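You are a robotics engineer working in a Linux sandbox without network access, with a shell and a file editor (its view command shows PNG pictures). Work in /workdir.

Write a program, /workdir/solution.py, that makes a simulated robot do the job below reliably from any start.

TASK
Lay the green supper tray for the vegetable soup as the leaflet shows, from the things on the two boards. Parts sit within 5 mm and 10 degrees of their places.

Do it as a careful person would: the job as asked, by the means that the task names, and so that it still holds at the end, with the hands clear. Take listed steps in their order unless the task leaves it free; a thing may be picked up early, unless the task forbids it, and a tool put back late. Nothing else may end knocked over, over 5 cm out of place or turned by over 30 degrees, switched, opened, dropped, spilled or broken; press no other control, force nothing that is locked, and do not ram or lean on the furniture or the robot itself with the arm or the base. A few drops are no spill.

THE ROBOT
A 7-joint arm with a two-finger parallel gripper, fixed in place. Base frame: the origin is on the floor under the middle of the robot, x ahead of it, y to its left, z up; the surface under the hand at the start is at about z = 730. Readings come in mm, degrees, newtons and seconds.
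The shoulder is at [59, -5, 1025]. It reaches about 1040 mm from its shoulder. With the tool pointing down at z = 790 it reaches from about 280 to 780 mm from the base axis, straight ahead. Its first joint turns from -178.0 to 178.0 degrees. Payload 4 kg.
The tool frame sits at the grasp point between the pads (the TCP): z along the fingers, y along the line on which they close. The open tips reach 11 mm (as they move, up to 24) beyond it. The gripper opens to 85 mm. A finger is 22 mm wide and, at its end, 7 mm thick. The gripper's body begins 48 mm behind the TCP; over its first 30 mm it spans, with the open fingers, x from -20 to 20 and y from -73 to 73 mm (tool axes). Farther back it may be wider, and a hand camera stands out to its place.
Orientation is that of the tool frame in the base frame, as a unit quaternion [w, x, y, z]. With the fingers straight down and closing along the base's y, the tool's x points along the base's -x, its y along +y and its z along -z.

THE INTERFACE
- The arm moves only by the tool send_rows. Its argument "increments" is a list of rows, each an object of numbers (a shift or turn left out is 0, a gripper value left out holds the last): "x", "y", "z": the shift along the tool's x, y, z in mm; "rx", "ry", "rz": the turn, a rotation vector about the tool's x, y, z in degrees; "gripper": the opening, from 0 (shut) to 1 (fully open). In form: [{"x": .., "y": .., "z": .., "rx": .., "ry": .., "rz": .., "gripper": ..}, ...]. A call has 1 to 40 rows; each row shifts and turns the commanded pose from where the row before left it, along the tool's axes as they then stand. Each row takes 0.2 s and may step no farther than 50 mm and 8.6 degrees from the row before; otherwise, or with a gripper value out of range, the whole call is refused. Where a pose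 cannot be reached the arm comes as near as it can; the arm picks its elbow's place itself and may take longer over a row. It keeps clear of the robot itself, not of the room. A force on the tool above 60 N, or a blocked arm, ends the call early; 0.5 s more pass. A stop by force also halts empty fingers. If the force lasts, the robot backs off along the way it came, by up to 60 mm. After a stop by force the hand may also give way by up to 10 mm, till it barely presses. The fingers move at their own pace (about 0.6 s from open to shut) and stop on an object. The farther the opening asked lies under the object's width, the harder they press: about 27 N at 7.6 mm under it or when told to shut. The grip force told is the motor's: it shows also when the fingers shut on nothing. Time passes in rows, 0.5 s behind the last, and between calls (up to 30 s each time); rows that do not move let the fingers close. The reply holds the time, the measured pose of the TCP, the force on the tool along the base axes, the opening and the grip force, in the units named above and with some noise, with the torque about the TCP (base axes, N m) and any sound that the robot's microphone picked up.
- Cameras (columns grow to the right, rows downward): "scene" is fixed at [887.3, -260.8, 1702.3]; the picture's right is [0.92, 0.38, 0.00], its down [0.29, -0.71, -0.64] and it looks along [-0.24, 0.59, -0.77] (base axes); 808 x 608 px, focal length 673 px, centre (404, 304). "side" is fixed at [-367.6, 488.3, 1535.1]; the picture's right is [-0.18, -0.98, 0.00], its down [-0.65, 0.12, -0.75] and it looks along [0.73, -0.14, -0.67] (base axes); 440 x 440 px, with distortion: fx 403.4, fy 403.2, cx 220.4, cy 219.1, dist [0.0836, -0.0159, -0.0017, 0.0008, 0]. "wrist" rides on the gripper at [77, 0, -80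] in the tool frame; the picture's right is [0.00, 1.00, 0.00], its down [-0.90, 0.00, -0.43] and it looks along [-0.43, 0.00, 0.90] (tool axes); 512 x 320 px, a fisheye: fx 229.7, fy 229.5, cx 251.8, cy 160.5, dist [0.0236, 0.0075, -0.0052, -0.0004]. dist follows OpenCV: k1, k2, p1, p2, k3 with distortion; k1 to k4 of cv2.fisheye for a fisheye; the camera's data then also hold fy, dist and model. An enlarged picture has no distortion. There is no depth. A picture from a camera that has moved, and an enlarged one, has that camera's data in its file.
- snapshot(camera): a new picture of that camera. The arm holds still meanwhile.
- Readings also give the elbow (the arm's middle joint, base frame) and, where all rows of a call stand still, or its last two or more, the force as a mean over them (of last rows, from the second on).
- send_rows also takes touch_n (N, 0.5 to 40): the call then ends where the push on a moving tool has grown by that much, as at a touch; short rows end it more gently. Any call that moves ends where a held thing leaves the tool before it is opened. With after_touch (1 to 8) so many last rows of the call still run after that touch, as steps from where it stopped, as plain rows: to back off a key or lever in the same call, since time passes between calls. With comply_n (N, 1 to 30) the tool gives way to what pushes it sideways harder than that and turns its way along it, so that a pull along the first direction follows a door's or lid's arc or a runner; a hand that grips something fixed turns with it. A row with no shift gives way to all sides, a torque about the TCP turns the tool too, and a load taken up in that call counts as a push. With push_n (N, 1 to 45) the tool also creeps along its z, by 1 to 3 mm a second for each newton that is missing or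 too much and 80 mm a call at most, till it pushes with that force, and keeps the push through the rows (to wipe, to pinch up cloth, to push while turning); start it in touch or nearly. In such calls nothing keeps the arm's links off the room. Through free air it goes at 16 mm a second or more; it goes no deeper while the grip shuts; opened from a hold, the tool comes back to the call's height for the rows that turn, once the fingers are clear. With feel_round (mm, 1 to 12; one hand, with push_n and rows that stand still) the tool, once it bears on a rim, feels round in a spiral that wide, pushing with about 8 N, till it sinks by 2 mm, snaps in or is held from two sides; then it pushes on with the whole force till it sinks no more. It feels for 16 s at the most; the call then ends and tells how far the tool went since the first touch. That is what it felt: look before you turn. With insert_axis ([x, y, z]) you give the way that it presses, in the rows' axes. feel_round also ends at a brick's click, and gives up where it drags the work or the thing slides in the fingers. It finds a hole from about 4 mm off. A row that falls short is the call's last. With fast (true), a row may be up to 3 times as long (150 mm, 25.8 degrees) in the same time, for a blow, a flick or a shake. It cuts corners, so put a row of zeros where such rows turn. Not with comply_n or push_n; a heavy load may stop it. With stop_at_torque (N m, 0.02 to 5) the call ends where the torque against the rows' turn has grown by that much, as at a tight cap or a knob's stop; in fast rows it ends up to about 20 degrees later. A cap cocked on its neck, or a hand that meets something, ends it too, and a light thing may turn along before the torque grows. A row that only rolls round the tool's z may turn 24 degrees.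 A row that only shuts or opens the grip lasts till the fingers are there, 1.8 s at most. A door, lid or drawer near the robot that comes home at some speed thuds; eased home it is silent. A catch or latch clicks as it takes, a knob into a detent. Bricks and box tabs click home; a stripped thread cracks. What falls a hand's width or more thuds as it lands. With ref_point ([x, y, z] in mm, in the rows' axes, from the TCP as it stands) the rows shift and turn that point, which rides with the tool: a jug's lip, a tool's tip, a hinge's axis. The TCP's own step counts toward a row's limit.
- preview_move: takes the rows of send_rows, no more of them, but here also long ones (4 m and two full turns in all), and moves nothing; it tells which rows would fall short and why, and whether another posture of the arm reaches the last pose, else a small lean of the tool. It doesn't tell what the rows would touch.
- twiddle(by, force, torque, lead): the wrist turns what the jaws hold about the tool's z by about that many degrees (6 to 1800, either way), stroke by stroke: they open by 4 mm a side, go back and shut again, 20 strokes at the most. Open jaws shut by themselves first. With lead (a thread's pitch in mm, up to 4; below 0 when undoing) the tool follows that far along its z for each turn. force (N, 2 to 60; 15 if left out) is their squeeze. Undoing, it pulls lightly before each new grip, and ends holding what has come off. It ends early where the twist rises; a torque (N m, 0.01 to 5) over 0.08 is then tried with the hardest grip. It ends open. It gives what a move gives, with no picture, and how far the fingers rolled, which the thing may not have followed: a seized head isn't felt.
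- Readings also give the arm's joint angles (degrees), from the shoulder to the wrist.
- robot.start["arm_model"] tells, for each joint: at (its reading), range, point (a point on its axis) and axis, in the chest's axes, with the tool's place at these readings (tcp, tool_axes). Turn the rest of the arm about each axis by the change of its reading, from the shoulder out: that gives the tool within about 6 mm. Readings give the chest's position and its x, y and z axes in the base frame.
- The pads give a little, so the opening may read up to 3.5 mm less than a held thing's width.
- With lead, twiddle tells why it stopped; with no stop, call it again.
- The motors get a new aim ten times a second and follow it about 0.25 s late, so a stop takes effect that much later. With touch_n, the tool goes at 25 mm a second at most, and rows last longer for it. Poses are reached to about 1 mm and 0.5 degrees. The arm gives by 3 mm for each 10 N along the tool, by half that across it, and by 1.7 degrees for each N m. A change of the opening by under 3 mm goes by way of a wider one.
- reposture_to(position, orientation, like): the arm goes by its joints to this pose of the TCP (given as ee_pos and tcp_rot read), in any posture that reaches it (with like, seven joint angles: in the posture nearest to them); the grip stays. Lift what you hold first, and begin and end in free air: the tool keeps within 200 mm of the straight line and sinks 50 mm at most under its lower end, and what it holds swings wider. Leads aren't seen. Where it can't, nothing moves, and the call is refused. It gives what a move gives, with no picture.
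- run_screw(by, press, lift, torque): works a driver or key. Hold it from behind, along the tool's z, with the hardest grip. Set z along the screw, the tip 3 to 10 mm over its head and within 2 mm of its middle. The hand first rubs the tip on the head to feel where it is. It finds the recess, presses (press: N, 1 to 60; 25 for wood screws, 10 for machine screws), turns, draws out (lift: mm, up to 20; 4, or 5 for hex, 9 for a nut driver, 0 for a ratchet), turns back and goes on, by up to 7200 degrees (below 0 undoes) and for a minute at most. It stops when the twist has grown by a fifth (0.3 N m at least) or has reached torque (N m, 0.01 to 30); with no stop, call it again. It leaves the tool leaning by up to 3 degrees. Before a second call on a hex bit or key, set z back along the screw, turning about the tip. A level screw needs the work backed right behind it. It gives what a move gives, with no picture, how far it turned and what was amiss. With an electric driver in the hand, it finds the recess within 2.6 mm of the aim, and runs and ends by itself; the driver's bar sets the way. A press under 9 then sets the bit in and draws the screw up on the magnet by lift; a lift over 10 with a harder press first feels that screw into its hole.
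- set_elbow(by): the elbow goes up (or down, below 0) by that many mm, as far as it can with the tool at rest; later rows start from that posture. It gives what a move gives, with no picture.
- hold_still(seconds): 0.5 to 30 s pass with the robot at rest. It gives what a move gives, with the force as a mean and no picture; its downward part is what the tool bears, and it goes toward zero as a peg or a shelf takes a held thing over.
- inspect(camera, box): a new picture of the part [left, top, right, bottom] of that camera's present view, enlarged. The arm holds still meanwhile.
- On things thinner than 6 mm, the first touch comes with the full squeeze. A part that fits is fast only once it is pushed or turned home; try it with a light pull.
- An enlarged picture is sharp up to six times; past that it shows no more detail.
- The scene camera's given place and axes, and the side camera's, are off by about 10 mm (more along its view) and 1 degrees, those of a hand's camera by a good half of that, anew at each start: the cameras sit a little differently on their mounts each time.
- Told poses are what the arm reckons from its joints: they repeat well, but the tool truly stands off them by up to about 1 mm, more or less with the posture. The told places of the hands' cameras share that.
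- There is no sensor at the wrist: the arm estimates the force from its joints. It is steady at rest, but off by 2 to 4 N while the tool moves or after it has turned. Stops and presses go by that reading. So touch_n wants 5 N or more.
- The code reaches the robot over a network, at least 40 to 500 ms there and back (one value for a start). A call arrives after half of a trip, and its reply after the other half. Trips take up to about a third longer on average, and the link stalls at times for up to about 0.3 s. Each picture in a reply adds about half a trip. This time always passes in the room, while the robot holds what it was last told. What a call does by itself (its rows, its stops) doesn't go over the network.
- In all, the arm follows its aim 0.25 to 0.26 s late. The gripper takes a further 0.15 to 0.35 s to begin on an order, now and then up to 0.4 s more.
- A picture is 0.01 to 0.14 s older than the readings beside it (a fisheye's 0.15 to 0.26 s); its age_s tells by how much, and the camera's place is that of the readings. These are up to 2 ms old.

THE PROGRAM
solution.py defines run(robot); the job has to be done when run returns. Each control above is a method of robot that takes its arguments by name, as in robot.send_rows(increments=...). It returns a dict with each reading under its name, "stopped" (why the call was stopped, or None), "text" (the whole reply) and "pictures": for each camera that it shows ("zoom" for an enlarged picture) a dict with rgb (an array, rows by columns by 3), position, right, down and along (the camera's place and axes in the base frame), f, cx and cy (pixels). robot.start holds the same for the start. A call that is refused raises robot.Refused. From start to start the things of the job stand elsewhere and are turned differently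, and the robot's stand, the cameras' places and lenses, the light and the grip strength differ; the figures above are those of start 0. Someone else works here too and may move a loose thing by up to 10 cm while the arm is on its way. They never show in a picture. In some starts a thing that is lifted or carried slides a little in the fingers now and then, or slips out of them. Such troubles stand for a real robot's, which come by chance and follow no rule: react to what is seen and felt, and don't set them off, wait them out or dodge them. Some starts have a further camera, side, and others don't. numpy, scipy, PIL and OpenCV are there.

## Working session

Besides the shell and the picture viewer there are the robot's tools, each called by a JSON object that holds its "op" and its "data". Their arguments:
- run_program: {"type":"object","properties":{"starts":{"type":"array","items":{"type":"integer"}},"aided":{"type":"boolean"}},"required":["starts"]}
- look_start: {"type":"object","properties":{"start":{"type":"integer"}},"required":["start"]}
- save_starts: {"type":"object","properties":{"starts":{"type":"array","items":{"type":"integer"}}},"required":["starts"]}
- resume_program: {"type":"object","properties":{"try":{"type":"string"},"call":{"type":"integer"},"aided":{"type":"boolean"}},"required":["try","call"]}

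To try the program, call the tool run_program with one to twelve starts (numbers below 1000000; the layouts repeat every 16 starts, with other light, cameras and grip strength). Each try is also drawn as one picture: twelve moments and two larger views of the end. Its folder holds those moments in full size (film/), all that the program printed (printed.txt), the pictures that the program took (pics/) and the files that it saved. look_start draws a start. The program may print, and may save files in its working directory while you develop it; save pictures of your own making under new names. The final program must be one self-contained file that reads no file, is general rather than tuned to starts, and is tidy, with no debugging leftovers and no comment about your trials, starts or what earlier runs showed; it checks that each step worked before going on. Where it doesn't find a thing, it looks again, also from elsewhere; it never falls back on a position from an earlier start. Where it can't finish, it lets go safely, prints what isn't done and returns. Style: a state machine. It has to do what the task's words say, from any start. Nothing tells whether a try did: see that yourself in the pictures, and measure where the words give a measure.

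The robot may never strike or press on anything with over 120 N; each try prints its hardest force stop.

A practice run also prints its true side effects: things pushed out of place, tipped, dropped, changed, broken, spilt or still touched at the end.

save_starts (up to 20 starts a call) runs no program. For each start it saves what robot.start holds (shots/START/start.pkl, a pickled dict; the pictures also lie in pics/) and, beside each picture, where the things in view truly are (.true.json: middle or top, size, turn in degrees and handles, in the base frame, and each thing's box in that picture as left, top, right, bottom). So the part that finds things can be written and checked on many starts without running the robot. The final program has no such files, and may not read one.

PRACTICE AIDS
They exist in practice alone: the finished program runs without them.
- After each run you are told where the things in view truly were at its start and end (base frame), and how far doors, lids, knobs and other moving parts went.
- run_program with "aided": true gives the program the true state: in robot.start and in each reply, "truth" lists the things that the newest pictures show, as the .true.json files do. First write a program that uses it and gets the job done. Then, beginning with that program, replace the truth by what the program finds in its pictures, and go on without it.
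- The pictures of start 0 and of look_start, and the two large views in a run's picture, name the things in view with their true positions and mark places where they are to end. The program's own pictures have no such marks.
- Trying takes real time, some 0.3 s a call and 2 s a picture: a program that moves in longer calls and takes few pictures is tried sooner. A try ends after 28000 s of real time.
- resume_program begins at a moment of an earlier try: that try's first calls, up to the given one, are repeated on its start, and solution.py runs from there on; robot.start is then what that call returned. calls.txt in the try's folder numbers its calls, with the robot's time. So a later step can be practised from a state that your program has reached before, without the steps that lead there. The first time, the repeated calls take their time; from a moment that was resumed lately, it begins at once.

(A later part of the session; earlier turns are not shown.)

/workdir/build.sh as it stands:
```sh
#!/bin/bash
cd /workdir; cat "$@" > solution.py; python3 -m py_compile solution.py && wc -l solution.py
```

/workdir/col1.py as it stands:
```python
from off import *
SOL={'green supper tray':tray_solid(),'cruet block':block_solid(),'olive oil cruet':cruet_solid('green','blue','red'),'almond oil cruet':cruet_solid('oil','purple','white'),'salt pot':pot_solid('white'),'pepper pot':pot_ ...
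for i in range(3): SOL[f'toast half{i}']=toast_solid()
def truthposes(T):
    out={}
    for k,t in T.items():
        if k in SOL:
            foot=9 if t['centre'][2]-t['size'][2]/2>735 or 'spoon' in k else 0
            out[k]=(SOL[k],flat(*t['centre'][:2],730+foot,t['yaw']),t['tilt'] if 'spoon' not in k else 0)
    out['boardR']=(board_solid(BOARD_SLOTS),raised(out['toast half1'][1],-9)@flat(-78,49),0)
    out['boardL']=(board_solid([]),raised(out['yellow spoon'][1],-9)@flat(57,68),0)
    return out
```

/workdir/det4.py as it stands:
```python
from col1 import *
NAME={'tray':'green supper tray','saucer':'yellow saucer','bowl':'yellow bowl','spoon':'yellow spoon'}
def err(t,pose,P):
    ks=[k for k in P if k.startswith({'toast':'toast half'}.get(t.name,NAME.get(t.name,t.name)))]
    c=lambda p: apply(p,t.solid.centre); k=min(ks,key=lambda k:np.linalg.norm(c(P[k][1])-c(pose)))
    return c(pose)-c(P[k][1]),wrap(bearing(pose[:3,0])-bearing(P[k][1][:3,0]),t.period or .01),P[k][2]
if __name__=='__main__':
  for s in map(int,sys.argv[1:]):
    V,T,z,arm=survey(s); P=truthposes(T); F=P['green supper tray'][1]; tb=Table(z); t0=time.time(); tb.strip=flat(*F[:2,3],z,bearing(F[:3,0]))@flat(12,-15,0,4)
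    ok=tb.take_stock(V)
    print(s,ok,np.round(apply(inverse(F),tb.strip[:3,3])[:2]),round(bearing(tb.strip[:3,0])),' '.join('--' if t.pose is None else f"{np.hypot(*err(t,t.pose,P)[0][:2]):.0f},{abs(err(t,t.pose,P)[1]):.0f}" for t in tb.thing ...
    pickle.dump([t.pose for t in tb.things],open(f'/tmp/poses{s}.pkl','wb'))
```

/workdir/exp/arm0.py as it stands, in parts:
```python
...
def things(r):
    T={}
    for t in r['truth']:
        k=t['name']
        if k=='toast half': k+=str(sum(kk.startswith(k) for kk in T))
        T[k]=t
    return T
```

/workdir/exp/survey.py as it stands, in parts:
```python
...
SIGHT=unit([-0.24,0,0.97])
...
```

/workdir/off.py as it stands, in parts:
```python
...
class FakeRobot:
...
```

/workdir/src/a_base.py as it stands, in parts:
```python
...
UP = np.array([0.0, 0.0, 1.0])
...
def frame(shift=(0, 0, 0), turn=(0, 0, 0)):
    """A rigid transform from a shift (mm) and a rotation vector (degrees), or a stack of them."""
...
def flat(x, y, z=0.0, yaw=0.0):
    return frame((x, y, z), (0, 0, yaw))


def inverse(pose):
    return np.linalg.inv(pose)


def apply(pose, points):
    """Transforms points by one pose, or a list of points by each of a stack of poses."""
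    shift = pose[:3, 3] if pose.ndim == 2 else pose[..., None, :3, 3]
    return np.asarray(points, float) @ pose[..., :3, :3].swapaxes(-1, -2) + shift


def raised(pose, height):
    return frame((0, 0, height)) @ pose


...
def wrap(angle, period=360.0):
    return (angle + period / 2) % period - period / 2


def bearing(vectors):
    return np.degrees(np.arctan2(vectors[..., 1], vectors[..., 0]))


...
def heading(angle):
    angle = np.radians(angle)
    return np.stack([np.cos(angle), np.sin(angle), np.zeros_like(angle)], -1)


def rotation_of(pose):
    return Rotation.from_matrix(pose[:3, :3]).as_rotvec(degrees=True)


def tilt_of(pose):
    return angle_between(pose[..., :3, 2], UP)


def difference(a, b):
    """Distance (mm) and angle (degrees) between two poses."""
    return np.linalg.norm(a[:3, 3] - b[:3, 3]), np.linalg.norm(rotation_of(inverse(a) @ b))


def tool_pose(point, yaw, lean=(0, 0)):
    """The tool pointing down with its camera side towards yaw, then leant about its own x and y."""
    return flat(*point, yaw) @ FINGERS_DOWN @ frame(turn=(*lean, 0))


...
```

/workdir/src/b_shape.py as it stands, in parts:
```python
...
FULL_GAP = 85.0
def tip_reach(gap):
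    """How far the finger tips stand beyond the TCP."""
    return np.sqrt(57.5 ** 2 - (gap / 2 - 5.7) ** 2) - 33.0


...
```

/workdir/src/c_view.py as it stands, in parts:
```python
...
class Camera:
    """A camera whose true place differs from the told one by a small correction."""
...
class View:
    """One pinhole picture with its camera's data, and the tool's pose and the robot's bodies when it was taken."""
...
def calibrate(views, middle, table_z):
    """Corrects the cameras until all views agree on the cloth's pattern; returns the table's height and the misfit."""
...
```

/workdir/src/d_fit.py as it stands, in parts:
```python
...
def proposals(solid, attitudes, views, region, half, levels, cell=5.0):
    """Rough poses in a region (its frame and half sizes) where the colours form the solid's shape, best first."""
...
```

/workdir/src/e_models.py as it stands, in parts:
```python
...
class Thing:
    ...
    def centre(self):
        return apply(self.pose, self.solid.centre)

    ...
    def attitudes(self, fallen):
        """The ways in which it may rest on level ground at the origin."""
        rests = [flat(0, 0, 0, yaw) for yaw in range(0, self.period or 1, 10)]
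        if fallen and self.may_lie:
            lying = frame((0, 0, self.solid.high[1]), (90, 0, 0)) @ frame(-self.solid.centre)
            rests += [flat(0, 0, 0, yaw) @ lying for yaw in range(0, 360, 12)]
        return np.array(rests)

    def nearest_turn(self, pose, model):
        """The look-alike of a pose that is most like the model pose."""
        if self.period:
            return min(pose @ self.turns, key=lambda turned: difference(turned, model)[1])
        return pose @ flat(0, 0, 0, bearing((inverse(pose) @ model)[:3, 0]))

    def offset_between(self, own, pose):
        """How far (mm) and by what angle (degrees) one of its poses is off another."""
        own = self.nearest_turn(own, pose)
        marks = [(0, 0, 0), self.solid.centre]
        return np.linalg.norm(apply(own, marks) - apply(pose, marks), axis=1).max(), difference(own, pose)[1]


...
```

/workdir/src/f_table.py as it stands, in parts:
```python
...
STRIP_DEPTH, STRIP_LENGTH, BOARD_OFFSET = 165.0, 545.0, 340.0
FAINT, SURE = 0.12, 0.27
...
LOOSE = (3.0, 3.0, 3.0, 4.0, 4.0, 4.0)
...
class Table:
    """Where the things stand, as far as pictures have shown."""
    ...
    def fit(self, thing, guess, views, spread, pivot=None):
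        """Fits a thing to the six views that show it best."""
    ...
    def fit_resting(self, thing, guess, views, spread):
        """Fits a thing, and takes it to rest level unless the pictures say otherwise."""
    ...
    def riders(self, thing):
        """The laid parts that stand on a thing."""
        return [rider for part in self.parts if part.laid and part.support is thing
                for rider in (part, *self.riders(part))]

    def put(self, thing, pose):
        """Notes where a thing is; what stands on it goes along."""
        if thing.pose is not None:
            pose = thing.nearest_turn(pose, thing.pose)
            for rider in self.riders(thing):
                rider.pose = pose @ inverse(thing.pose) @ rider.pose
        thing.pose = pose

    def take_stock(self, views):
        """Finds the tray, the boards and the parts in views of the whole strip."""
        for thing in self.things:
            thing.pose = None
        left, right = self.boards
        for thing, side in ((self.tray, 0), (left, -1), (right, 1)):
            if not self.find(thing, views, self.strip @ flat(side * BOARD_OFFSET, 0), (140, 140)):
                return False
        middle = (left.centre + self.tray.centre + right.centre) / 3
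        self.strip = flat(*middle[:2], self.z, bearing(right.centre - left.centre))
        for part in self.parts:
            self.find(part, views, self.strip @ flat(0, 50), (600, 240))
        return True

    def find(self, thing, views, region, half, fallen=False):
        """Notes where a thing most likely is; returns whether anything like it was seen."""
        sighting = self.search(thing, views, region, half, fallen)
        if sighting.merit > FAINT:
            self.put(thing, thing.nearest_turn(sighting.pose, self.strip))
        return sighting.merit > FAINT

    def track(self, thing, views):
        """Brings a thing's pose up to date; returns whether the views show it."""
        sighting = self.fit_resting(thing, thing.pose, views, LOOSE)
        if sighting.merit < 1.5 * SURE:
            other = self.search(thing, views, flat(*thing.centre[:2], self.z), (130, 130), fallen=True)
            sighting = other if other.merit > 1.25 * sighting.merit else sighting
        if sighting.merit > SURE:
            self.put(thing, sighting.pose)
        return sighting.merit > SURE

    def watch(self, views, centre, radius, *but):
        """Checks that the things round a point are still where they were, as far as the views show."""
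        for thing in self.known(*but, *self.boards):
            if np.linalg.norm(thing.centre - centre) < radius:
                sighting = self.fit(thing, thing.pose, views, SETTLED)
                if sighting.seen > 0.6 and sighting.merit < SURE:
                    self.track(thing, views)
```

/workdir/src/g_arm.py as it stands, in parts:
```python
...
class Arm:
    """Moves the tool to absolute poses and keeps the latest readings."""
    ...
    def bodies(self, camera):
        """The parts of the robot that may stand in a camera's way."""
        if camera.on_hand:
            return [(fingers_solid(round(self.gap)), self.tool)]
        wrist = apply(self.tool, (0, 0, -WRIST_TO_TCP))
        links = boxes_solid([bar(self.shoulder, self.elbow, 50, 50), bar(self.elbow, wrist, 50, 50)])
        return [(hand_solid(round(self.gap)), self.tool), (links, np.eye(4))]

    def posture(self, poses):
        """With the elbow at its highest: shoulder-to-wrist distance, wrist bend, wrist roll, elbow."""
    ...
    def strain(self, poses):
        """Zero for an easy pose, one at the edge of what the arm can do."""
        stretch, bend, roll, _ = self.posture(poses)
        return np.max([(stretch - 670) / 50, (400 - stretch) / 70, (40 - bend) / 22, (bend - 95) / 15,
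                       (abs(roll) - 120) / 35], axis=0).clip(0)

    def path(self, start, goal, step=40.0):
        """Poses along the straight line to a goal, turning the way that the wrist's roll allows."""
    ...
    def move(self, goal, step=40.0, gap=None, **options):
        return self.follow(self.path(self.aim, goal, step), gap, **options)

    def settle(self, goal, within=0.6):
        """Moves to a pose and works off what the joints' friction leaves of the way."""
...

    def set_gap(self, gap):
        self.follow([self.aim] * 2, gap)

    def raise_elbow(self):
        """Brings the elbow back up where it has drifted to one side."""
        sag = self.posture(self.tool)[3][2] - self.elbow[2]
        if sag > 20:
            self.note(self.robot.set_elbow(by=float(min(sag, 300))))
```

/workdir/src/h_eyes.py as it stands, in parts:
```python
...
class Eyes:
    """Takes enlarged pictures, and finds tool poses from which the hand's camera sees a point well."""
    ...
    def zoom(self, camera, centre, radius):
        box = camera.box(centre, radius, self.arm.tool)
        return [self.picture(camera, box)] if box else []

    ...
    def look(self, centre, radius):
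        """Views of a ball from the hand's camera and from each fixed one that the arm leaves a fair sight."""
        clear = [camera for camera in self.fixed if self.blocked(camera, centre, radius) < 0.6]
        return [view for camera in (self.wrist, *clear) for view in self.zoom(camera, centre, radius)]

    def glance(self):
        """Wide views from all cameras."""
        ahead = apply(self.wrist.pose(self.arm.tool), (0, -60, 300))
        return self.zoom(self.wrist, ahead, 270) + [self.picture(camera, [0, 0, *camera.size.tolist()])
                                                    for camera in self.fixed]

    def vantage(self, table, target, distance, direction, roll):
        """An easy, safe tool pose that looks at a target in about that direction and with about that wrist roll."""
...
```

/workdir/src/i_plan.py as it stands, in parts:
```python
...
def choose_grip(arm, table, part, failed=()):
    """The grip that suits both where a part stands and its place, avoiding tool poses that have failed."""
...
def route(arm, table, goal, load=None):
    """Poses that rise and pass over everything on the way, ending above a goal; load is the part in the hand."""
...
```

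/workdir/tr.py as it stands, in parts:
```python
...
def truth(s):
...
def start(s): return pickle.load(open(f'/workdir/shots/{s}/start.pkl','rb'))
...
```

```bash
cd /workdir && python3 - <<'E'
def sub(f,a,b):
    s=open(f).read(); assert a in s,(f,a); open(f,'w').write(s.replace(a,b,1))
sub('src/f_table.py','''        left, right = self.boards
        for thing, side in ((self.tray, 0), (left, -1), (right, 1)):
            if not self.find(thing, views, self.strip @ flat(side * BOARD_OFFSET, 0), (140, 140)):
                return False
        middle = (left.centre + self.tray.centre + right.centre) / 3
        self.strip = flat(*middle[:2], self.z, bearing(right.centre - left.centre))
        for part''','''        if not self.find(self.tray, views, flat(*self.strip[:2, 3], self.z), (140, 140)):
            return False
        self.strip = flat(*self.tray.centre[:2], self.z, bearing(self.tray.pose[:3, 0]))
        if all([self.find(board, views, self.strip @ flat(side * BOARD_OFFSET, 0), (140, 140))
                for board, side in zip(self.boards, (-1, 1))]):
            left, right = (board.centre for board in self.boards)
            self.strip = flat(*(left + self.tray.centre + right)[:2] / 3, self.z, bearing(right - left))
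        for part''')
sub('src/f_table.py','''    def take_stock(''','''    def spot_tray(self, views):
        """Lays the strip roughly on the tray, its y away from the robot; returns whether the views show a tray."""
        guesses = proposals(self.tray.solid, self.tray.attitudes(False), views, flat(400, 0, self.z), (400, 700), (0,), 10)
        if guesses:
            self.strip = self.tray.nearest_turn(guesses[0], flat(0, 0, 0, bearing(guesses[0][:3, 3]) - 90))
        return bool(guesses)

    def take_stock(''')
E
cat > src/j_job.py <<'E'
# ---------------------------------------------------------------- the job

TABLE_HEIGHT = 730.0
TRIES = 8
GOOD, ALLOWED = (3.0, 6.0), (4.5, 9.0)
SNUG, SLID = (2.5, 1.2, 2.5, 0.8, 3.0, 0.8), (7.0, 1.2, 7.0, 2.0, 12.0, 2.0)

# Place on the strip, distance, azimuth and slant of the view, and the wrist's roll.
SURVEY_STOPS = [((0, 0), 400, 90, 10, 115), ((360, 40), 400, 0, 25, 70), ((360, 40), 400, 110, 28, 0),
                ((360, 40), 380, 200, 12, -50), ((0, 0), 260, 180, 30, -110), ((-370, 30), 380, 180, 25, -60),
                ((-370, 30), 380, 60, 20, 30)]

State = enum.Enum("State", "SURVEY CHOOSE SEARCH INSPECT APPROACH GRASP CARRY ALIGN LOWER RELEASE VERIFY PUT_BACK "
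                           "REVIEW GIVE_UP END")


class Job:
    """The state machine: each state is a method that does one step, checks it and names the next state."""

    def __init__(self, robot):
        self.robot = robot
        self.arm = Arm(robot)
        self.eyes = Eyes(robot, self.arm)
        self.table = Table(TABLE_HEIGHT)
        self.tries = collections.Counter()
        self.failed_grips = collections.defaultdict(list)
        self.part = self.sought = self.plan = self.held = self.origin = None
        self.views, self.trouble = [], ""

    def run(self):
        state = State.SURVEY
        while state is not State.END:
            try:
                state = getattr(self, state.name.lower())()
            except self.robot.Refused as refusal:
                state = State.END if state is State.GIVE_UP else self.fail(f"a call was refused ({refusal})")
        undone = [part.name for part in self.table.parts if not part.laid]
        print(f"Not done, as {self.trouble}: {', '.join(undone)}." if undone else "The tray is laid.")

    # ---- helpers

    def fail(self, trouble):
        self.trouble = trouble
        return State.GIVE_UP

    def may_try(self, *step, most=TRIES):
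        self.tries[step] += 1
        return self.tries[step] <= most

    def travel(self, goal, gap=None):
        """Goes over everything to a pose; returns whether the tool got there with all that it held."""
        for _ in range(2):
            poses = route(self.arm, self.table, goal, self.part if self.held is not None else None)
            if self.arm.follow(poses, gap) or self.lost_hold():
                return False
            self.arm.raise_elbow()
            if self.arm.is_at(poses[-1]):
                return poses[-1][2, 3] - goal[2, 3] < 1 or self.descend(goal)
        return False

    def descend(self, goal):
        return not self.arm.move(goal, step=25) and not self.lost_hold() and self.arm.is_at(goal)

    def lost_hold(self):
        """Whether the fingers have lost the part; as long as they have not, its pose follows the tool."""
        if self.held is None:
            return False
        width = self.plan.grip.width
        if self.arm.gap < max(width - 6, width / 2) or "left the tool" in (self.arm.reading["stopped"] or ""):
            return True
        self.table.carry(self.part, self.arm.tool @ self.held)
        return False

    def visit(self, target, distance, direction=-UP, roll=None):
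        """Takes the open hand to where its camera sees a target."""
        roll = np.clip(self.arm.reading["joint angles"][6], -100, 100) if roll is None else roll
        return self.travel(self.eyes.vantage(self.table, target, distance, direction, roll), FULL_GAP)

    def sweep(self, stops, radius):
        """Views from the hand at each stop, and from the fixed cameras whenever the arm leaves them a better sight."""
        views, least_blocked = [], collections.defaultdict(lambda: 0.45)
        side = -1 if self.arm.reading["joint angles"][6] * stops[0][-1] < 0 else 1
        targets = {place: apply(self.table.strip, (*place, 0)) for place, *_ in stops}
        for place, distance, azimuth, slant, roll in stops:
            direction = self.table.strip[:3, :3] @ heading(azimuth) * np.tan(np.radians(slant)) - UP
            self.visit(targets[place], distance, direction, side * roll)
            views += self.eyes.zoom(self.eyes.wrist, targets[place], radius)
            for camera in self.eyes.fixed:
                for spot, target in targets.items():
                    blocked = self.eyes.blocked(camera, target, radius)
                    if blocked < least_blocked[camera, spot] - 0.15:
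                        least_blocked[camera, spot] = blocked
                        views += self.eyes.zoom(camera, target, 0.9 * radius)
        return views

    def withdraw(self, gap):
        """Opens the fingers and draws them back the way they came."""
        self.held = None
        self.arm.set_gap(gap)
        self.arm.move(self.arm.aim @ frame((0, 0, -self.plan.grip.run_up)), step=10)

    def seek(self, thing):
        self.sought = thing
        return State.SEARCH

    def after_mishap(self):
        """The state after a move with a part has gone wrong."""
        if not self.lost_hold():
            return State.CARRY if self.may_try("carry", self.part, most=3) else State.PUT_BACK
        self.held = None
        self.arm.move(raised(self.arm.aim, 30), step=15)
        return self.seek(self.part)

    def goal_tool(self):
        return self.part.goal @ self.plan.turn @ inverse(self.held)

    def measure_hold(self, views):
        """Finds how the part lies in the fingers; returns whether the views show it there."""
        tool, part = self.arm.tool, self.part
        pads = tool @ frame((0, 0, tip_reach(self.plan.grip.width) - 8))
        best = self.table.fit(part, tool @ self.held, views, SNUG, pads)
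        for swing in (0, -25, 25) if best.merit < 1.5 * SURE else (0,):
            guess = pads @ frame(turn=(0, swing, 0)) @ inverse(pads) @ tool @ self.held
            other = self.table.fit(part, guess, views, SLID, pads)
            best = other if other.merit > 1.15 * best.merit else best
        if best.merit > FAINT:
            self.held = inverse(tool) @ best.pose
            self.table.carry(part, best.pose)
        return best.merit > FAINT

    def judge(self, part):
        """Notes whether a part sits in its place; one that was set down again may use more of the tolerance."""
        limits = ALLOWED if self.tries["release", part] > 1 else GOOD
        part.laid = bool((np.array(part.offset_between(part.pose, part.goal)) < limits).all())

    # ---- states

    def survey(self):
        """Finds the tray, corrects the cameras on the cloth, and finds everything on the boards."""
        if not self.may_try("survey", most=4):
            return self.fail("the tray was not found")
        if self.tries["survey", ] > 1:
            outlook = (45, -45, 0)[self.tries["survey", ] - 2]
            self.arm.move(raised(self.arm.aim, max(self.table.z + 300 - self.arm.aim[2, 3], 0)))
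            self.arm.move(tool_pose(400 * heading(outlook) + (self.table.z + 300) * UP, outlook))
        if not self.table.spot_tray(self.eyes.glance()):
            return State.SURVEY
        views = self.sweep(SURVEY_STOPS, 270)
        height, scatter = calibrate(views, self.table.strip[:3, 3], TABLE_HEIGHT)
        if scatter > 0.6:
            return State.SURVEY
        self.table.z = height
        return State.CHOOSE if self.table.take_stock(views) else State.SURVEY

    def choose(self):
        """Picks the first part of the leaflet that is not in its place, once all parts have been seen."""
        for part in self.table.parts:
            if part.pose is None:
                return self.seek(part)
        self.part = next((part for part in self.table.parts if not part.laid), None)
        return State.INSPECT if self.part else State.REVIEW

    def search(self):
        """Looks for a thing from several sides round its last place, and then over the whole strip."""
        thing = self.sought
        if not self.may_try("search", thing, most=5):
            return self.fail(f"the {thing.name} was not found")
        areas = [(SURVEY_STOPS, self.table.strip @ flat(0, 50), (640, 280))]
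        if thing.pose is not None:
            place = tuple(apply(inverse(self.table.strip), thing.centre)[:2])
            turn = 50 * self.tries["search", thing]
            stops = [(place, 340, turn + 120 * k, 22, 70 - 70 * k) for k in range(3)]
            areas.insert(0, (stops, flat(*thing.centre[:2], self.table.z), (190, 190)))
        for stops, region, half in areas:
            views = self.sweep(stops, 230)
            sighting = self.table.search(thing, views, region, half, fallen=True)
            if sighting.merit > (SURE if stops is not SURVEY_STOPS else FAINT):
                self.table.put(thing, sighting.pose)
                self.table.watch(views, thing.centre, 250, thing)
                return State.CHOOSE
        return State.SEARCH

    def inspect(self):
        """Looks at the part and its neighbours from above, and plans the grip."""
        part, table = self.part, self.table
        if not self.may_try("inspect", part):
            return self.fail(f"the {part.name} could not be put in its place")
        before = part.centre
        tool = part.pose @ choose_grip(self.arm, table, part, self.failed_grips[part]).grip.pose
        self.visit(before, 280, tool[:3, :3] @ SIGHT, self.arm.posture(tool)[2])
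        self.views = self.eyes.look(before, 170)
        if not table.track(part, self.views):
            return self.seek(part)
        table.watch(self.views, part.centre, 220, part)
        if np.linalg.norm(part.centre - before) > 40:
            return State.INSPECT
        self.plan = choose_grip(self.arm, table, part, self.failed_grips[part])
        return State.APPROACH if self.plan.cost < HOPELESS else self.seek(part)

    def approach(self):
        """Brings the open fingers before the part and makes sure from close by that it is still there."""
        part, grip = self.part, self.plan.grip
        if not self.travel(part.pose @ grip.pose @ frame((0, 0, -grip.run_up)), grip.opening):
            self.failed_grips[part].append(part.pose @ grip.pose)
            return State.INSPECT
        views = self.eyes.zoom(self.eyes.wrist, part.centre, part.solid.radius + 25)
        glimpse = self.table.fit(part, part.pose, views, LOOSE)
        if glimpse.merit < FAINT or part.offset_between(glimpse.pose, part.pose)[0] > 7:
            return State.INSPECT
        self.table.put(part, self.table.fit_resting(part, part.pose, views + self.views, LOOSE).pose)
        return State.GRASP

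    def grasp(self):
        """Goes in gently, shuts the fingers and checks that they hold the part's width."""
        part, grip = self.part, self.plan.grip
        tool = part.pose @ grip.pose
        if not self.arm.settle(tool @ frame((0, 0, -grip.run_up)), within=0.9):
            self.arm.move(tool, step=5, touch_n=8)
        if self.arm.is_at(tool):
            self.arm.set_gap(0)
            if max(grip.width - 5, grip.width / 2) < self.arm.gap < grip.width + 5:
                self.held, self.origin = inverse(grip.pose), self.arm.tool
                return State.CARRY
        self.failed_grips[part].append(tool)
        self.withdraw(grip.opening)
        return State.INSPECT

    def carry(self):
        """Lifts the part and takes it to just above its place."""
        hover = raised(self.goal_tool(), self.part.sunk + HOVER)
        distance, angle = difference(self.arm.aim, self.goal_tool())
        if self.arm.move(raised(self.arm.aim, self.part.sunk + HOVER), step=8) or self.lost_hold():
            return self.after_mishap()
        arrived = self.descend(hover) if distance < 12 and angle < 15 else self.travel(hover)
        return State.ALIGN if arrived else self.after_mishap()

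    def align(self):
        """Measures the held part and what it is to stand on in the same pictures, and lines them up."""
        part = self.part
        if not self.may_try("align", part, most=2 * TRIES):
            return State.PUT_BACK
        views = self.eyes.look(part.centre, 170 if part.support is self.table.tray else 85)
        if not self.measure_hold(views) or not self.table.track(part.support, views):
            return State.PUT_BACK
        hover = raised(self.goal_tool(), part.sunk + HOVER)
        distance, angle = difference(self.arm.tool, hover)
        if distance > 25:
            return State.ALIGN if self.travel(hover) else self.after_mishap()
        if self.arm.settle(hover) or self.lost_hold():
            return self.after_mishap()
        return State.ALIGN if distance > 7 or angle > 6 else State.LOWER

    def lower(self):
        """Sets the part down by touch, and checks by the height that it has gone in."""
        goal = self.goal_tool()
        self.arm.move(raised(goal, -6), step=3, touch_n=6)
        if self.lost_hold():
            return self.after_mishap()
        if self.arm.tool[2, 3] - goal[2, 3] < 6:
            return State.RELEASE
        self.arm.move(raised(goal, self.part.sunk + HOVER), step=8)
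        return self.after_mishap() if self.lost_hold() else State.ALIGN

    def release(self):
        part = self.part
        self.tries["release", part] += 1
        self.withdraw(self.plan.grip.release)
        if not self.table.riders(part):
            part.pose = part.nearest_turn(part.pose, part.goal)
        return State.VERIFY

    def verify(self):
        """Measures the part against what it stands on, and that against the tray."""
        chain = [self.part]
        while chain[0].support:
            chain.insert(0, chain[0].support)
        self.visit(self.table.tray.centre, 320)
        views = self.eyes.look(self.table.tray.centre, 200)
        for thing in chain:
            if not self.table.track(thing, views):
                return self.seek(thing)
            if thing.support:
                self.judge(thing)
        return State.CHOOSE

    def put_back(self):
        """Sets the part down where it was taken from."""
        if self.travel(raised(self.origin, self.part.sunk + HOVER)):
            self.arm.move(raised(self.origin, -6), step=3, touch_n=6)
        if self.lost_hold():
            return self.after_mishap()
        self.failed_grips[self.part].append(self.origin)
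        self.withdraw(self.plan.grip.opening)
        return self.seek(self.part.support)

    def review(self):
        """Looks over the finished tray from two sides, with the hand clear of it."""
        place = tuple(apply(inverse(self.table.strip), self.table.tray.centre)[:2])
        views = self.sweep([(place, 330, 90, 20, 40), (place, 330, 200, 20, -40)], 210)
        for thing in (self.table.tray, *self.table.parts):
            if not self.table.track(thing, views):
                thing.laid = False
                return self.seek(thing)
            if thing.support:
                thing.laid = bool((np.array(thing.offset_between(thing.pose, thing.goal)) < ALLOWED).all())
        return State.END if all(part.laid for part in self.table.parts) else State.CHOOSE

    def give_up(self):
        """Leaves nothing in the fingers, and lifts the hand clear."""
        if self.held is not None:
            self.put_back()
        self.arm.move(raised(self.arm.aim, max(self.table.z + 250 - self.arm.aim[2, 3], 0)))
        return State.END


def run(robot):
    Job(robot).run()
E
python3 - <<'E'
def sub(f,a,b):
    s=open(f).read(); assert a in s,(f,a); open(f,'w').write(s.replace(a,b,1))
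sub('/workdir/src/f_table.py','''    def put(self, thing, pose):
        """Notes where a thing is; what stands on it goes along."""
        if thing.pose is not None:
            pose = thing.nearest_turn(pose, thing.pose)
            for rider in self.riders(thing):
                rider.pose = pose @ inverse(thing.pose) @ rider.pose
        thing.pose = pose
''','''    def carry(self, thing, pose):
        """Gives a thing a new pose; what stands on it goes along."""
        for rider in self.riders(thing):
            rider.pose = pose @ inverse(thing.pose) @ rider.pose
        thing.pose = pose

    def put(self, thing, pose):
        """Notes where a thing was seen, turned as much like before as its looks allow."""
        self.carry(thing, thing.nearest_turn(pose, self.strip if thing.pose is None else thing.pose))
''')
sub('/workdir/src/f_table.py','self.put(thing, thing.nearest_turn(sighting.pose, self.strip))','self.put(thing, sighting.pose)')
sub('/workdir/src/g_arm.py','''    def set_gap(''','''    def is_at(self, pose):
        distance, angle = difference(self.tool, pose)
        return distance < 4.5 and angle < 4

    def set_gap(''')
E
cat > exp/devtail.py <<'E'


# ======== development tail
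import pickle, time, os
LOG = open('log.txt', 'w')
def log(*a): print(*a, file=LOG, flush=True)
np.set_printoptions(precision=1, suppress=True, linewidth=200)
DEV = dict(truth=[], n=0, job=None)
NAMES = {'tray': 'green supper tray', 'saucer': 'yellow saucer', 'bowl': 'yellow bowl', 'spoon': 'yellow spoon', 'toast': 'toast half'}
def true_of(thing):
    c = [t for t in DEV['truth'] if t['name'] == NAMES.get(thing.name, thing.name) and 'centre' in t]
    if not c or thing.pose is None: return ''
    t = min(c, key=lambda t: np.linalg.norm(t['centre'] - thing.centre))
    return f"TRUE err {thing.centre - t['centre']} yaw {wrap(bearing(thing.pose[:3, 0]) - t['yaw'], thing.period or .01):.1f} tilt {t['tilt']}"
_follow = Arm.follow
def follow(s, poses, gap=None, **o):
    st = _follow(s, poses, gap, **o); r = s.reading
    extra = ' / '.join(l for l in r['text'].split('\n') if ':' not in l[:32] and 'joints allow' not in l or l.startswith('sound') or l.startswith('heard'))
    log('    f', len(poses), f"t{r['time']}", 'z', round(s.tool[2, 3] - 730), 'err', s.tool[:3, 3] - poses[-1][:3, 3], rotation_of(inverse(poses[-1]) @ s.tool), 'F', r['contact_force'], 'gap', r['finger_gap'], 'j7', r['joint angles'][6], o or '', (st or '')[:70], extra[:200])
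    return st
Arm.follow = follow
def picture(s, camera, box):
    r = s.robot.inspect(camera=camera.name, box=box); p = r['pictures']['zoom']
    if 'truth' in r: DEV['truth'] = [t for t in DEV['truth'] if t['name'] not in {u['name'] for u in r['truth']}] + list(r['truth'])
    v = View(p, camera, s.arm.tool, s.arm.bodies(camera)); v.n = DEV['n']; DEV['n'] += 1; j = DEV['job']
    d = {k: p[k] for k in p if k != 'rgb'}
    d.update(jpg=cv2.imencode('.jpg', p['rgb'][:, :, ::-1], [1, 95, cv2.IMWRITE_JPEG_SAMPLING_FACTOR, cv2.IMWRITE_JPEG_SAMPLING_FACTOR_444])[1], cam=camera.name, tool=s.arm.tool, gap=s.arm.gap, elbow=s.arm.elbow, truth=r.get('truth'), state=DEV['state'],
             poses=[t.pose for t in j.table.things], laid=[t.laid for t in j.table.things], z=j.table.z, strip=j.table.strip, corr=camera.correction, white=camera.white, mount=camera.mount, held=j.held, part=j.table.things.index(j.part) if j.part else None)
    with open('views.pkl', 'ab') as f: pickle.dump(d, f)
    log('    pic', v.n, camera.name)
    return v
Eyes.picture = picture
_fit = Table.fit
def tfit(s, thing, guess, views, spread, pivot=None):
    r = _fit(s, thing, guess, views, spread, pivot)
    if DEV['state'] not in ('survey',) and not DEV.get('quiet'):
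        log('      fit', thing.name, spread[0], len(views), f'sup {r.support:.2f} fill {r.fill:.2f} seen {r.seen:.1f}', 'moved', apply(r.pose, thing.solid.centre) - apply(guess, thing.solid.centre), rotation_of(r.pose @ inverse(guess)))
    return r
Table.fit = tfit
_search = Table.search
def tsearch(s, thing, *a, **k):
    DEV['quiet'] = True; r = _search(s, thing, *a, **k); DEV['quiet'] = False
    log('      search', thing.name, f'sup {r.support:.2f} fill {r.fill:.2f} seen {r.seen:.1f}', apply(inverse(s.strip), apply(r.pose, thing.solid.centre)), 'tilt', round(tilt_of(r.pose)))
    return r
Table.search = tsearch
def wrap_state(name):
    f = getattr(Job, name)
    def g(s):
        DEV.update(job=s, state=name); t0 = time.process_time(); log(name.upper(), s.part.name if s.part else '', f"t{s.arm.reading['time']}")
        r = f(s); p = s.part; note = ''
        if name == 'inspect' and r is State.APPROACH:
            A = p.pose @ s.plan.grip.pose; note = f'cost {s.plan.cost:.1f} lean {180 - tilt_of(A):.0f} strain {s.arm.strain(A):.1f} at {apply(inverse(s.table.strip), p.pose[:3, 3])} tilt {tilt_of(p.pose):.0f} grip {apply(s.plan.grip.pose, (0, 0, tip_reach(s.plan.grip.width)))}'
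        if name == 'align': note = f'hold change {(s.held @ s.plan.grip.pose)[:3, 3]} {rotation_of(s.held @ s.plan.grip.pose)} support {true_of(p.support)}'
        if name == 'verify': note = f'offset {np.array(p.offset_between(p.pose, p.goal))} {(inverse(p.goal) @ p.pose)[:3, 3]} laid {p.laid}'
        if name == 'review': note = ' '.join(str(np.array(q.offset_between(q.pose, q.goal))) for q in s.table.parts)
        if name == 'survey': note = f'z {s.table.z:.1f} ' + ''.join(f'\n   {q.name} {true_of(q)}' for q in s.table.things if true_of(q))
        log('  =>', name, r.name, f'cpu {time.process_time() - t0:.1f}', note, true_of(p) if p and name in ('inspect', 'approach', 'align', 'verify') else '')
        DEV.setdefault('trace', []).append(name)
        return r
    setattr(Job, name, g)
for _s in State:
    if _s is not State.END: wrap_state(_s.name.lower())
def run(robot):
    t0 = time.time(); pickle.dump(robot.start, open('start.pkl', 'wb')); job = Job(robot); job.run()
    print('real', round(time.time() - t0), 'cpu', round(time.process_time()), dict(collections.Counter(DEV['trace'])))
E
cat > b.sh <<'E'
#!/bin/bash
cd /workdir; ./build.sh src/[a-j]_*.py "$@"
E
chmod +x b.sh; ./b.sh exp/devtail.py; cat > /tmp/g.py <<'E'
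import sys; sys.path.insert(0,'/workdir')
from det4 import *
for s in range(16):
    d=TR.start(s); arm=Arm(FakeRobot(d)); T=TR.truth(s)['green supper tray']; V=[]; t0=time.time()
    for n,p in d['pictures'].items():
        if n!='wrist': c=Camera(n,p,arm.tool); V.append(View(p,c,arm.tool,arm.bodies(c)))
    o=[]
    for W in (V,V[:1]):
        tb=Table(730.); ok=tb.spot_tray(W); o.append((np.round(tb.strip[:2,3]-T['centre'][:2]).tolist(),round(bearing(tb.strip[:3,0])-T['yaw'])) if ok else None)
    print(s,o,round(time.time()-t0,1), 'dist' in d['pictures']['scene'], np.round(d['ee_pos']))
E
python3 /tmp/g.py
```

```text
1641 solution.py
0 [([-11.0, -2.0], 3), ([-21.0, 8.0], 3)] 0.4 False [ 428.  167. 1004.]
1 [([11.0, 1.0], 1), ([11.0, 1.0], 1)] 0.4 False [ 487.  212. 1022.]
2 [([-17.0, 16.0], 4), ([-27.0, 16.0], 4)] 0.4 False [ 433. -155. 1056.]
3 [([7.0, 3.0], 3), ([-23.0, 23.0], 3)] 0.4 False [ 535.   96. 1015.]
4 [([-7.0, 10.0], 5), ([-7.0, 0.0], 5)] 0.4 False [  54.  420. 1023.]
5 [([-33.0, 9.0], 3), ([-43.0, 9.0], 3)] 0.4 False [ 297.  351. 1052.]
6 [([-2.0, 1.0], 3), ([-12.0, 21.0], 3)] 0.4 False [522. 152. 966.]
7 [([-12.0, 6.0], 5), ([-12.0, 6.0], 5)] 0.4 False [ 290.  357. 1029.]
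8 [([0.0, -5.0], 5), ([-30.0, 35.0], 5)] 0.3 False [394. 240. 983.]
9 [([15.0, -6.0], 0), ([25.0, -6.0], 0)] 0.3 False [535.  -1. 973.]
10 [([-24.0, 6.0], -1), ([-24.0, 6.0], -1)] 0.3 False [ 386. -365.  976.]
11 [([2.0, -6.0], 5), ([-8.0, -16.0], 5)] 0.3 False [ 324.  289. 1024.]
12 [([-14.0, 11.0], -2), ([-44.0, 51.0], -2)] 0.3 False [ 524. -143. 1035.]
13 [([2.0, 1.0], 0), ([12.0, 1.0], 0)] 0.3 False [ 535.  -85. 1014.]
14 [([-33.0, 8.0], 4), ([-43.0, 18.0], 4)] 0.3 False [523. 189. 972.]
15 [([-13.0, -30.0], 5), ([-13.0, -40.0], 5)] 0.4 False [ 170.  437. 1037.]
```

{"op": "run_program", "data": {"starts": [4], "aided": true}}

```text
start 4: the program ran to its end; ended at 595 s after 360 calls; force stops 0; side effects: none; picture: runs/012_start4/film.png
truly, at the start (base frame, mm): green supper tray middle [447.0, 320.0, 738.0], turned -45.0 degrees; cruet block middle [712.0, 154.0, 752.0], turned -45.0 degrees; olive oil cruet middle [839.0, 253.0, 788.0], turned 84.0 degrees; salt pot middle [566.0, 166.0, 769.0], turned -110.0 degrees; pepper pot middle [612.0, -31.0, 760.0], turned -92.0 degrees; almond oil cruet middle [585.0, 53.0, 797.0], turned -107.0 degrees; yellow saucer middle [217.0, 687.0, 749.0], turned -23.0 degrees; yellow bowl middle [302.0, 530.0, 766.0], turned -44.0 degrees; toast rack middle [227.0, 452.0, 754.0], turned 46.0 degrees; toast half middle [675.0, -29.0, 768.0], turned -45.0 degrees; toast half middle [701.0, -3.0, 768.0], turned -45.0 degrees; toast half middle [726.0, 22.0, 768.0], turned -45.0 degrees; yellow spoon middle [131.0, 541.0, 750.0], turned -44.0 degrees; beech board middle [220.0, 553.0, 734.0], turned -44.0 degrees
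truly, at the end (base frame, mm): green supper tray middle [447.0, 320.0, 738.0], turned -45.0 degrees; cruet block middle [494.0, 368.0, 747.0], turned -45.0 degrees; olive oil cruet middle [442.0, 419.0, 798.0], turned 154.0 degrees; salt pot middle [477.0, 384.0, 770.0], turned -89.0 degrees; pepper pot middle [512.0, 349.0, 770.0], turned -52.0 degrees; almond oil cruet middle [546.0, 315.0, 798.0], turned -76.0 degrees; yellow saucer middle [366.0, 355.0, 744.0], turned -42.0 degrees; yellow bowl middle [367.0, 355.0, 765.0], turned -52.0 degrees; toast rack middle [494.0, 228.0, 749.0], turned -45.0 degrees; toast half middle [475.0, 209.0, 769.0], turned -46.0 degrees; toast half middle [494.0, 228.0, 769.0], turned -45.0 degrees; toast half middle [511.0, 246.0, 769.0], turned -45.0 degrees; yellow spoon middle [430.0, 284.0, 745.0], turned -135.0 degrees; bread slice middle [675.0, 473.0, 769.0]; bread plate middle [657.0, 468.0, 749.0], turned -45.0 degrees; bread slice middle [651.0, 505.0, 760.0]
The tray is laid.
real 625 cpu 52 {'survey': 1, 'choose': 14, 'inspect': 13, 'approach': 13, 'grasp': 13, 'carry': 13, 'search': 1, 'align': 13, 'lower': 12, 'release': 12, 'verify': 12, 'review': 1}
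```

View /workdir/runs/012_start4/film.png

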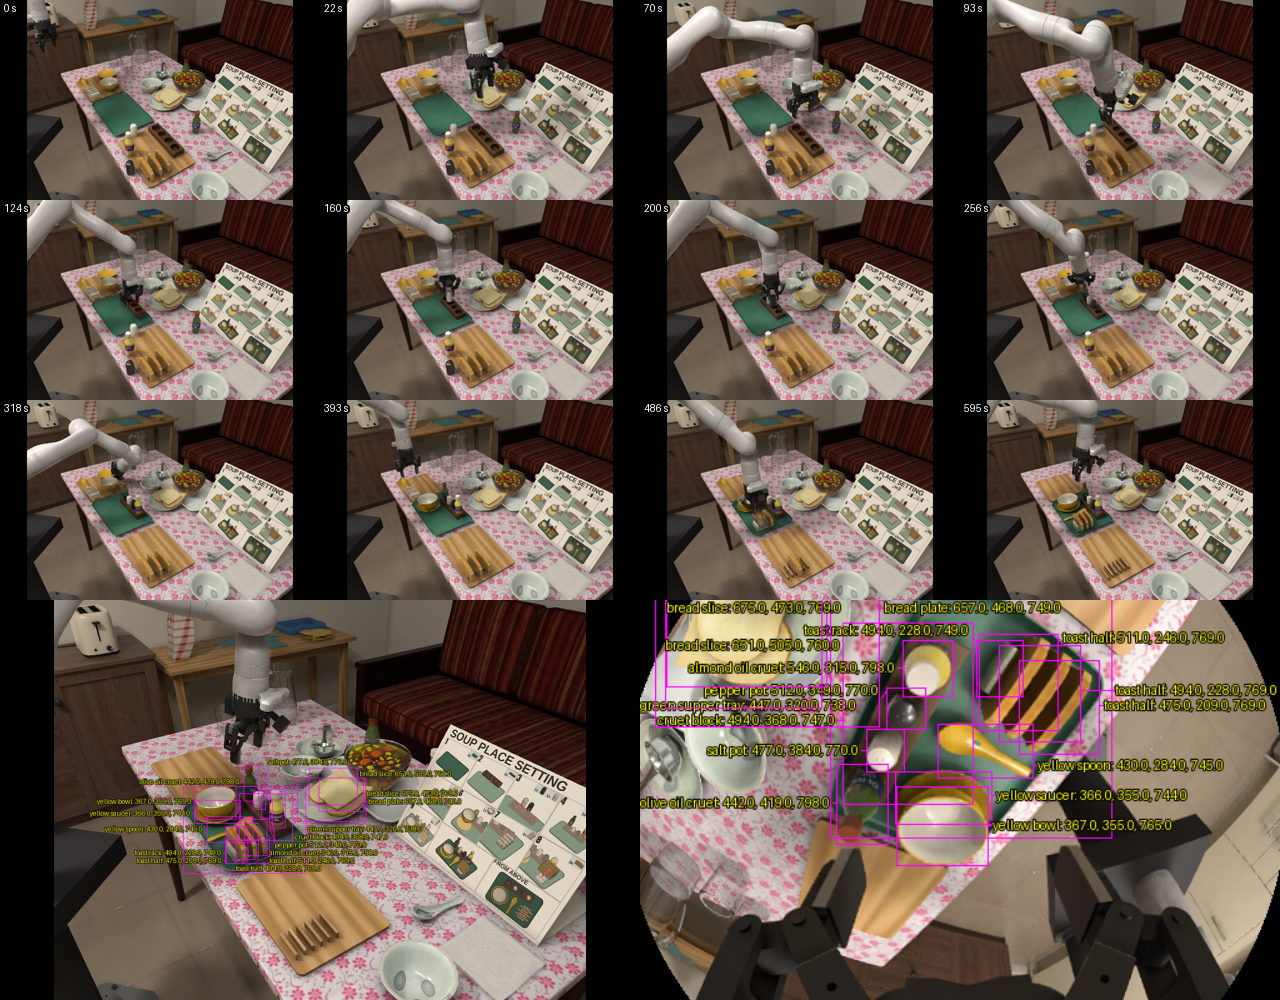

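```bash
cd /workdir; grep -E "=>|TRUE" runs/012_start4/log.txt | grep -vE "choose|release|lower|grasp|carry" | cut -c1-230
```

```text
  => survey CHOOSE cpu 19.8 z 729.8 
   tray TRUE err [-0.5 -0.2 -0.7] yaw 0.1 tilt 0
   cruet block TRUE err [-0.8  0.1 -0.9] yaw -0.0 tilt 0
   salt pot TRUE err [-0.6  0.7  0.8] yaw -0.0 tilt 0
   pepper pot TRUE err [-0.7  1.1 -0.1] yaw 0.0 tilt 0
   olive oil cruet TRUE err [-1.1 -0.7 -0.5] yaw -0.0 tilt 0
   almond oil cruet TRUE err [-1.1  0.4 -0.4] yaw -0.0 tilt 0
   saucer TRUE err [-0.9 -0.2 -1.7] yaw -0.0 tilt 0
   bowl TRUE err [-0.8 -0.3  0. ] yaw -0.0 tilt 0
   toast rack TRUE err [-0.8 -0.8  0.3] yaw 0.3 tilt 0
   toast TRUE err [-0.6  0.4 -0.5] yaw -0.3 tilt 0
   toast TRUE err [-0.1  1.6 -0.9] yaw -0.2 tilt 0
   toast TRUE err [-1.1 -0.  -0.3] yaw -0.2 tilt 0
   spoon TRUE err [ 0.1 -0.5  1.9] yaw 0.3 tilt 23 
  => inspect APPROACH cpu 1.2 cost 0.2 lean 0 strain 0.0 at [302.5  70.4   8.8] tilt 0 grip [-15.    0.   12.5] TRUE err [-1.   0.  -0.6] yaw -0.0 tilt 0
  => approach GRASP cpu 0.2  TRUE err [-0.6 -0.2 -0.2] yaw -0.0 tilt 0
  => search CHOOSE cpu 1.6  
  => inspect APPROACH cpu 1.1 cost 0.1 lean 0 strain 0.0 at [258.3  69.7   9. ] tilt 0 grip [ 0.   0.  12.5] TRUE err [-0.6 -0.1 -0.4] yaw 0.2 tilt 0
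  => approach GRASP cpu 0.2  TRUE err [-0.6 -0.2 -0.2] yaw 0.1 tilt 0
  => align LOWER cpu 0.4 hold change [-0.7 -0.   0.7] [-0.   0.   0.2] support TRUE err [-0.9  0.4 -0.4] yaw 0.2 tilt 0 TRUE err [-1.   0.5  1.2] yaw 0.1 tilt 0
  => verify CHOOSE cpu 0.3 offset [0.7 0.2] [-0.2  0.5  0.2] laid True TRUE err [-0.2  0.7 -0.8] yaw 0.1 tilt 0
  => inspect APPROACH cpu 1.0 cost 0.0 lean 0 strain 0.0 at [191.  -24.    9.1] tilt 0 grip [ 0.  0. 26.] TRUE err [-0.5  0.8  0.4] yaw -0.0 tilt 0
  => approach GRASP cpu 0.2  TRUE err [-0.4  0.7  0.6] yaw -0.0 tilt 0
  => align LOWER cpu 0.4 hold change [ 1.   0.7 -0.3] [ 0.3 -0.6  0.1] support TRUE err [-0.5  0.5 -0.6] yaw 0.2 tilt 0 TRUE err [-0.4  0.2  0.9] yaw 0.0 tilt 0
  => verify CHOOSE cpu 0.4 offset [0.9 0. ] [ 0.1 -0.9 -0.1] laid True TRUE err [-0.7 -0.   1.6] yaw -0.0 tilt 0
  => inspect APPROACH cpu 1.0 cost 0.0 lean 1 strain 0.0 at [ 363.6 -128.7   -0.2] tilt 1 grip [ 0.  0. 26.] TRUE err [0.  1.2 0.2] yaw 0.0 tilt 0
  => approach GRASP cpu 0.2  TRUE err [-0.1  0.9  0.3] yaw 0.0 tilt 0
  => align LOWER cpu 0.4 hold change [-0.1 -0.9 -0.5] [ 0.1  1.8 -0. ] support TRUE err [-0.7  0.9 -0.9] yaw 0.2 tilt 0 TRUE err [-1.   0.8 -0.2] yaw -0.0 tilt 1
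  => verify CHOOSE cpu 0.4 offset [1.8 0.1] [ 0.9 -1.4 -0.6] laid True TRUE err [-1.7  0.6  1.3] yaw 0.0 tilt 0
  => inspect APPROACH cpu 0.8 cost 1.9 lean 30 strain 0.2 at [320.7 230.4  -0.3] tilt 0 grip [ 1.   5.4 55.5] TRUE err [-1.5  0.3 -0.4] yaw -0.0 tilt 0
  => approach GRASP cpu 0.2  TRUE err [-1.4  0.3 -0.6] yaw -0.0 tilt 0
  => align LOWER cpu 0.3 hold change [-0.1 -0.7  0.8] [-0.3 -0.2 -0.1] support TRUE err [-0.2  0.2 -0.7] yaw 0.0 tilt 0 TRUE err [ 0.2 -0.6  0.1] yaw 0.0 tilt 1
  => verify CHOOSE cpu 0.4 offset [2.1 0.1] [ 0.6 -1.9 -0.4] laid True TRUE err [-1.  -1.2  0.8] yaw -0.0 tilt 0
  => inspect APPROACH cpu 0.9 cost 0.0 lean 0 strain 0.0 at [284.7 -90.5   9. ] tilt 0 grip [ 0.  0. 54.] TRUE err [-1.   0.3 -0.2] yaw -0.0 tilt 0
  => approach GRASP cpu 0.2  TRUE err [-0.9  0.3 -0.2] yaw -0.0 tilt 0
  => align LOWER cpu 0.4 hold change [0.5 0.2 0.2] [-0.2 -0.7  0. ] support TRUE err [-0.1 -0.4 -0.8] yaw 0.1 tilt 0 TRUE err [ 0. -0.  1.] yaw 0.0 tilt 0
  => verify CHOOSE cpu 0.4 offset [1.8 0.2] [ 1.  -1.3 -0.4] laid True TRUE err [-0.7 -0.1  0.8] yaw 0.0 tilt 0
  => inspect APPROACH cpu 0.7 cost 1.0 lean 50 strain 0.0 at [-424.3   92.6    9. ] tilt 0 grip [51.7  9.1 12.2] TRUE err [-0.9 -0.3 -1.2] yaw -0.0 tilt 0
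  => approach GRASP cpu 0.2  TRUE err [-1.  -0.2 -1.2] yaw -0.0 tilt 0
  => align ALIGN cpu 0.5 hold change [ 0.2 -1.4  0.7] [-7.6 -0.6  0. ] support TRUE err [-1.  -0.8 -0.4] yaw 0.1 tilt 0 TRUE err [-2.4  0.7  8. ] yaw 0.0 tilt 8
  => align LOWER cpu 0.2 hold change [-0.4 -1.4  0.5] [-8.1  0.1 -0. ] support TRUE err [-0.9 -0.8 -0.4] yaw 0.1 tilt 0 TRUE err [-1.7  0.8 -0.3] yaw 0.0 tilt 1
  => verify CHOOSE cpu 0.3 offset [1.5 0.4] [ 0.6 -1.1  0.7] laid True TRUE err [-0.5  0.9 -1.3] yaw -0.0 tilt 0
  => inspect APPROACH cpu 1.0 cost 0.0 lean 10 strain 0.0 at [-253.3   42.9    9.1] tilt 0 grip [-47.5   0.   36. ] TRUE err [-1.1  0.1  0.1] yaw -0.0 tilt 0
  => approach GRASP cpu 0.2  TRUE err [-1.1  0.2  0.2] yaw -0.0 tilt 0
  => align LOWER cpu 0.3 hold change [-0.4 -2.2  0.8] [-1.  -0.1  0.1] support TRUE err [-0.9  0.6 -1.8] yaw -0.0 tilt 0 TRUE err [-0.3 -0.  -1.4] yaw 0.0 tilt 1
  => verify CHOOSE cpu 0.8 offset [0.6 0.1] [0.  0.5 0.3] laid True TRUE err [-0.9  0.5 -0.7] yaw -0.0 tilt 0
  => inspect APPROACH cpu 1.0 cost 1.8 lean 0 strain 0.2 at [-250.1  -65.5    9. ] tilt 0 grip [ 0.  25.5  6. ] TRUE err [-1.  -0.3  0.1] yaw 0.4 tilt 0
  => approach GRASP cpu 0.2  TRUE err [-0.9 -0.4  0.2] yaw 0.4 tilt 0
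  => align LOWER cpu 0.3 hold change [-1.  -0.5 -1. ] [0.  0.3 0.2] support TRUE err [-1.2 -0.6 -0.4] yaw 0.1 tilt 0 TRUE err [-1.2 -1.1  0.8] yaw 0.1 tilt 0
  => verify CHOOSE cpu 0.3 offset [1.5 0.3] [ 1.4 -0.6  0.2] laid True TRUE err [-0.8  0.1 -0.9] yaw -0.2 tilt 0
  => inspect APPROACH cpu 0.9 cost 0.6 lean 0 strain 0.0 at [406.2 -11.2   9. ] tilt 0 grip [ 0.  0. 36.] TRUE err [-0.4  0.8 -0.5] yaw -0.2 tilt 0
  => approach GRASP cpu 0.2  TRUE err [-0.1  0.7 -0.6] yaw -0.1 tilt 0
  => align LOWER cpu 0.4 hold change [-0.6 -0.2  0.3] [ 0.9  0.1 -0.1] support TRUE err [-1.9  0.5 -0.8] yaw -0.1 tilt 0 TRUE err [-0.6  1.1 -1.5] yaw 0.1 tilt 1
  => verify CHOOSE cpu 0.4 offset [2.2 0.8] [-1.2 -1.8  0.5] laid True TRUE err [-1.2 -0.6 -2.2] yaw -0.4 tilt 0
  => inspect APPROACH cpu 0.7 cost 0.1 lean 0 strain 0.0 at [406.8 -83.    9. ] tilt 0 grip [ 0.  0. 36.] TRUE err [ 0.1  1.  -0.5] yaw -0.0 tilt 0
  => approach GRASP cpu 0.2  TRUE err [ 0.2  0.8 -0.5] yaw 0.1 tilt 0
  => align LOWER cpu 0.9 hold change [-0.5 -0.2  0.6] [ 0.7 -0.2 -0.2] support TRUE err [-0.7  0.4 -0.9] yaw -0.3 tilt 0 TRUE err [-0.2  1.3 -0.7] yaw -0.4 tilt 0
  => verify CHOOSE cpu 1.1 offset [1.2 0.8] [-1.1 -0.3  0.4] laid True TRUE err [-0.6  0.9 -2.2] yaw 0.0 tilt 0
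  => inspect APPROACH cpu 1.0 cost 3.5 lean 15 strain 0.0 at [406.7 -47.3   9. ] tilt 0 grip [ 0.  -0.  53.3] TRUE err [-0.7  0.1 -0.4] yaw -0.1 tilt 0
  => approach GRASP cpu 0.2  TRUE err [-0.7  0.2 -0.4] yaw -0.0 tilt 0
  => align LOWER cpu 1.0 hold change [-0.3  0.  -0.4] [1.  0.8 0.4] support TRUE err [-0.3  0.2 -0.9] yaw -0.2 tilt 0 TRUE err [-0.3  0.9 -0.3] yaw -0.4 tilt 0
  => verify CHOOSE cpu 1.2 offset [0.4 0.8] [0.  0.2 0.4] laid True TRUE err [-0.4  0.1 -2.3] yaw -0.7 tilt 0
  => inspect APPROACH cpu 0.7 cost 6.9 lean 0 strain 0.0 at [-381.   -70.7    9.1] tilt 0 grip [40.   0.   0.8] TRUE err [ 0.2 -0.8  2.2] yaw 0.2 tilt 23
  => approach GRASP cpu 0.2  TRUE err [ 0.1 -1.   2.3] yaw 0.2 tilt 23
  => align LOWER cpu 0.4 hold change [-0.9 -0.8 -0.7] [0.4 0.6 0.1] support TRUE err [-1.3 -0.2 -0.4] yaw 0.1 tilt 0 TRUE err [0.6 0.1 1.7] yaw 0.0 tilt 24
  => verify CHOOSE cpu 0.4 offset [1.9 0.2] [-1.8  0.3  0.5] laid True TRUE err [-0.8 -0.   1.5] yaw -0.0 tilt 23
  => review END cpu 2.5 [0.4 0.3] [1.  0.2] [1.9 0.2] [1.3 0.2] [1.5 0.1] [2.4 0.3] [1.1 0.2] [1.9 0.3] [1.5 0.5] [1.7 1. ] [0.8 0.9] [1.6 0.4] 
```

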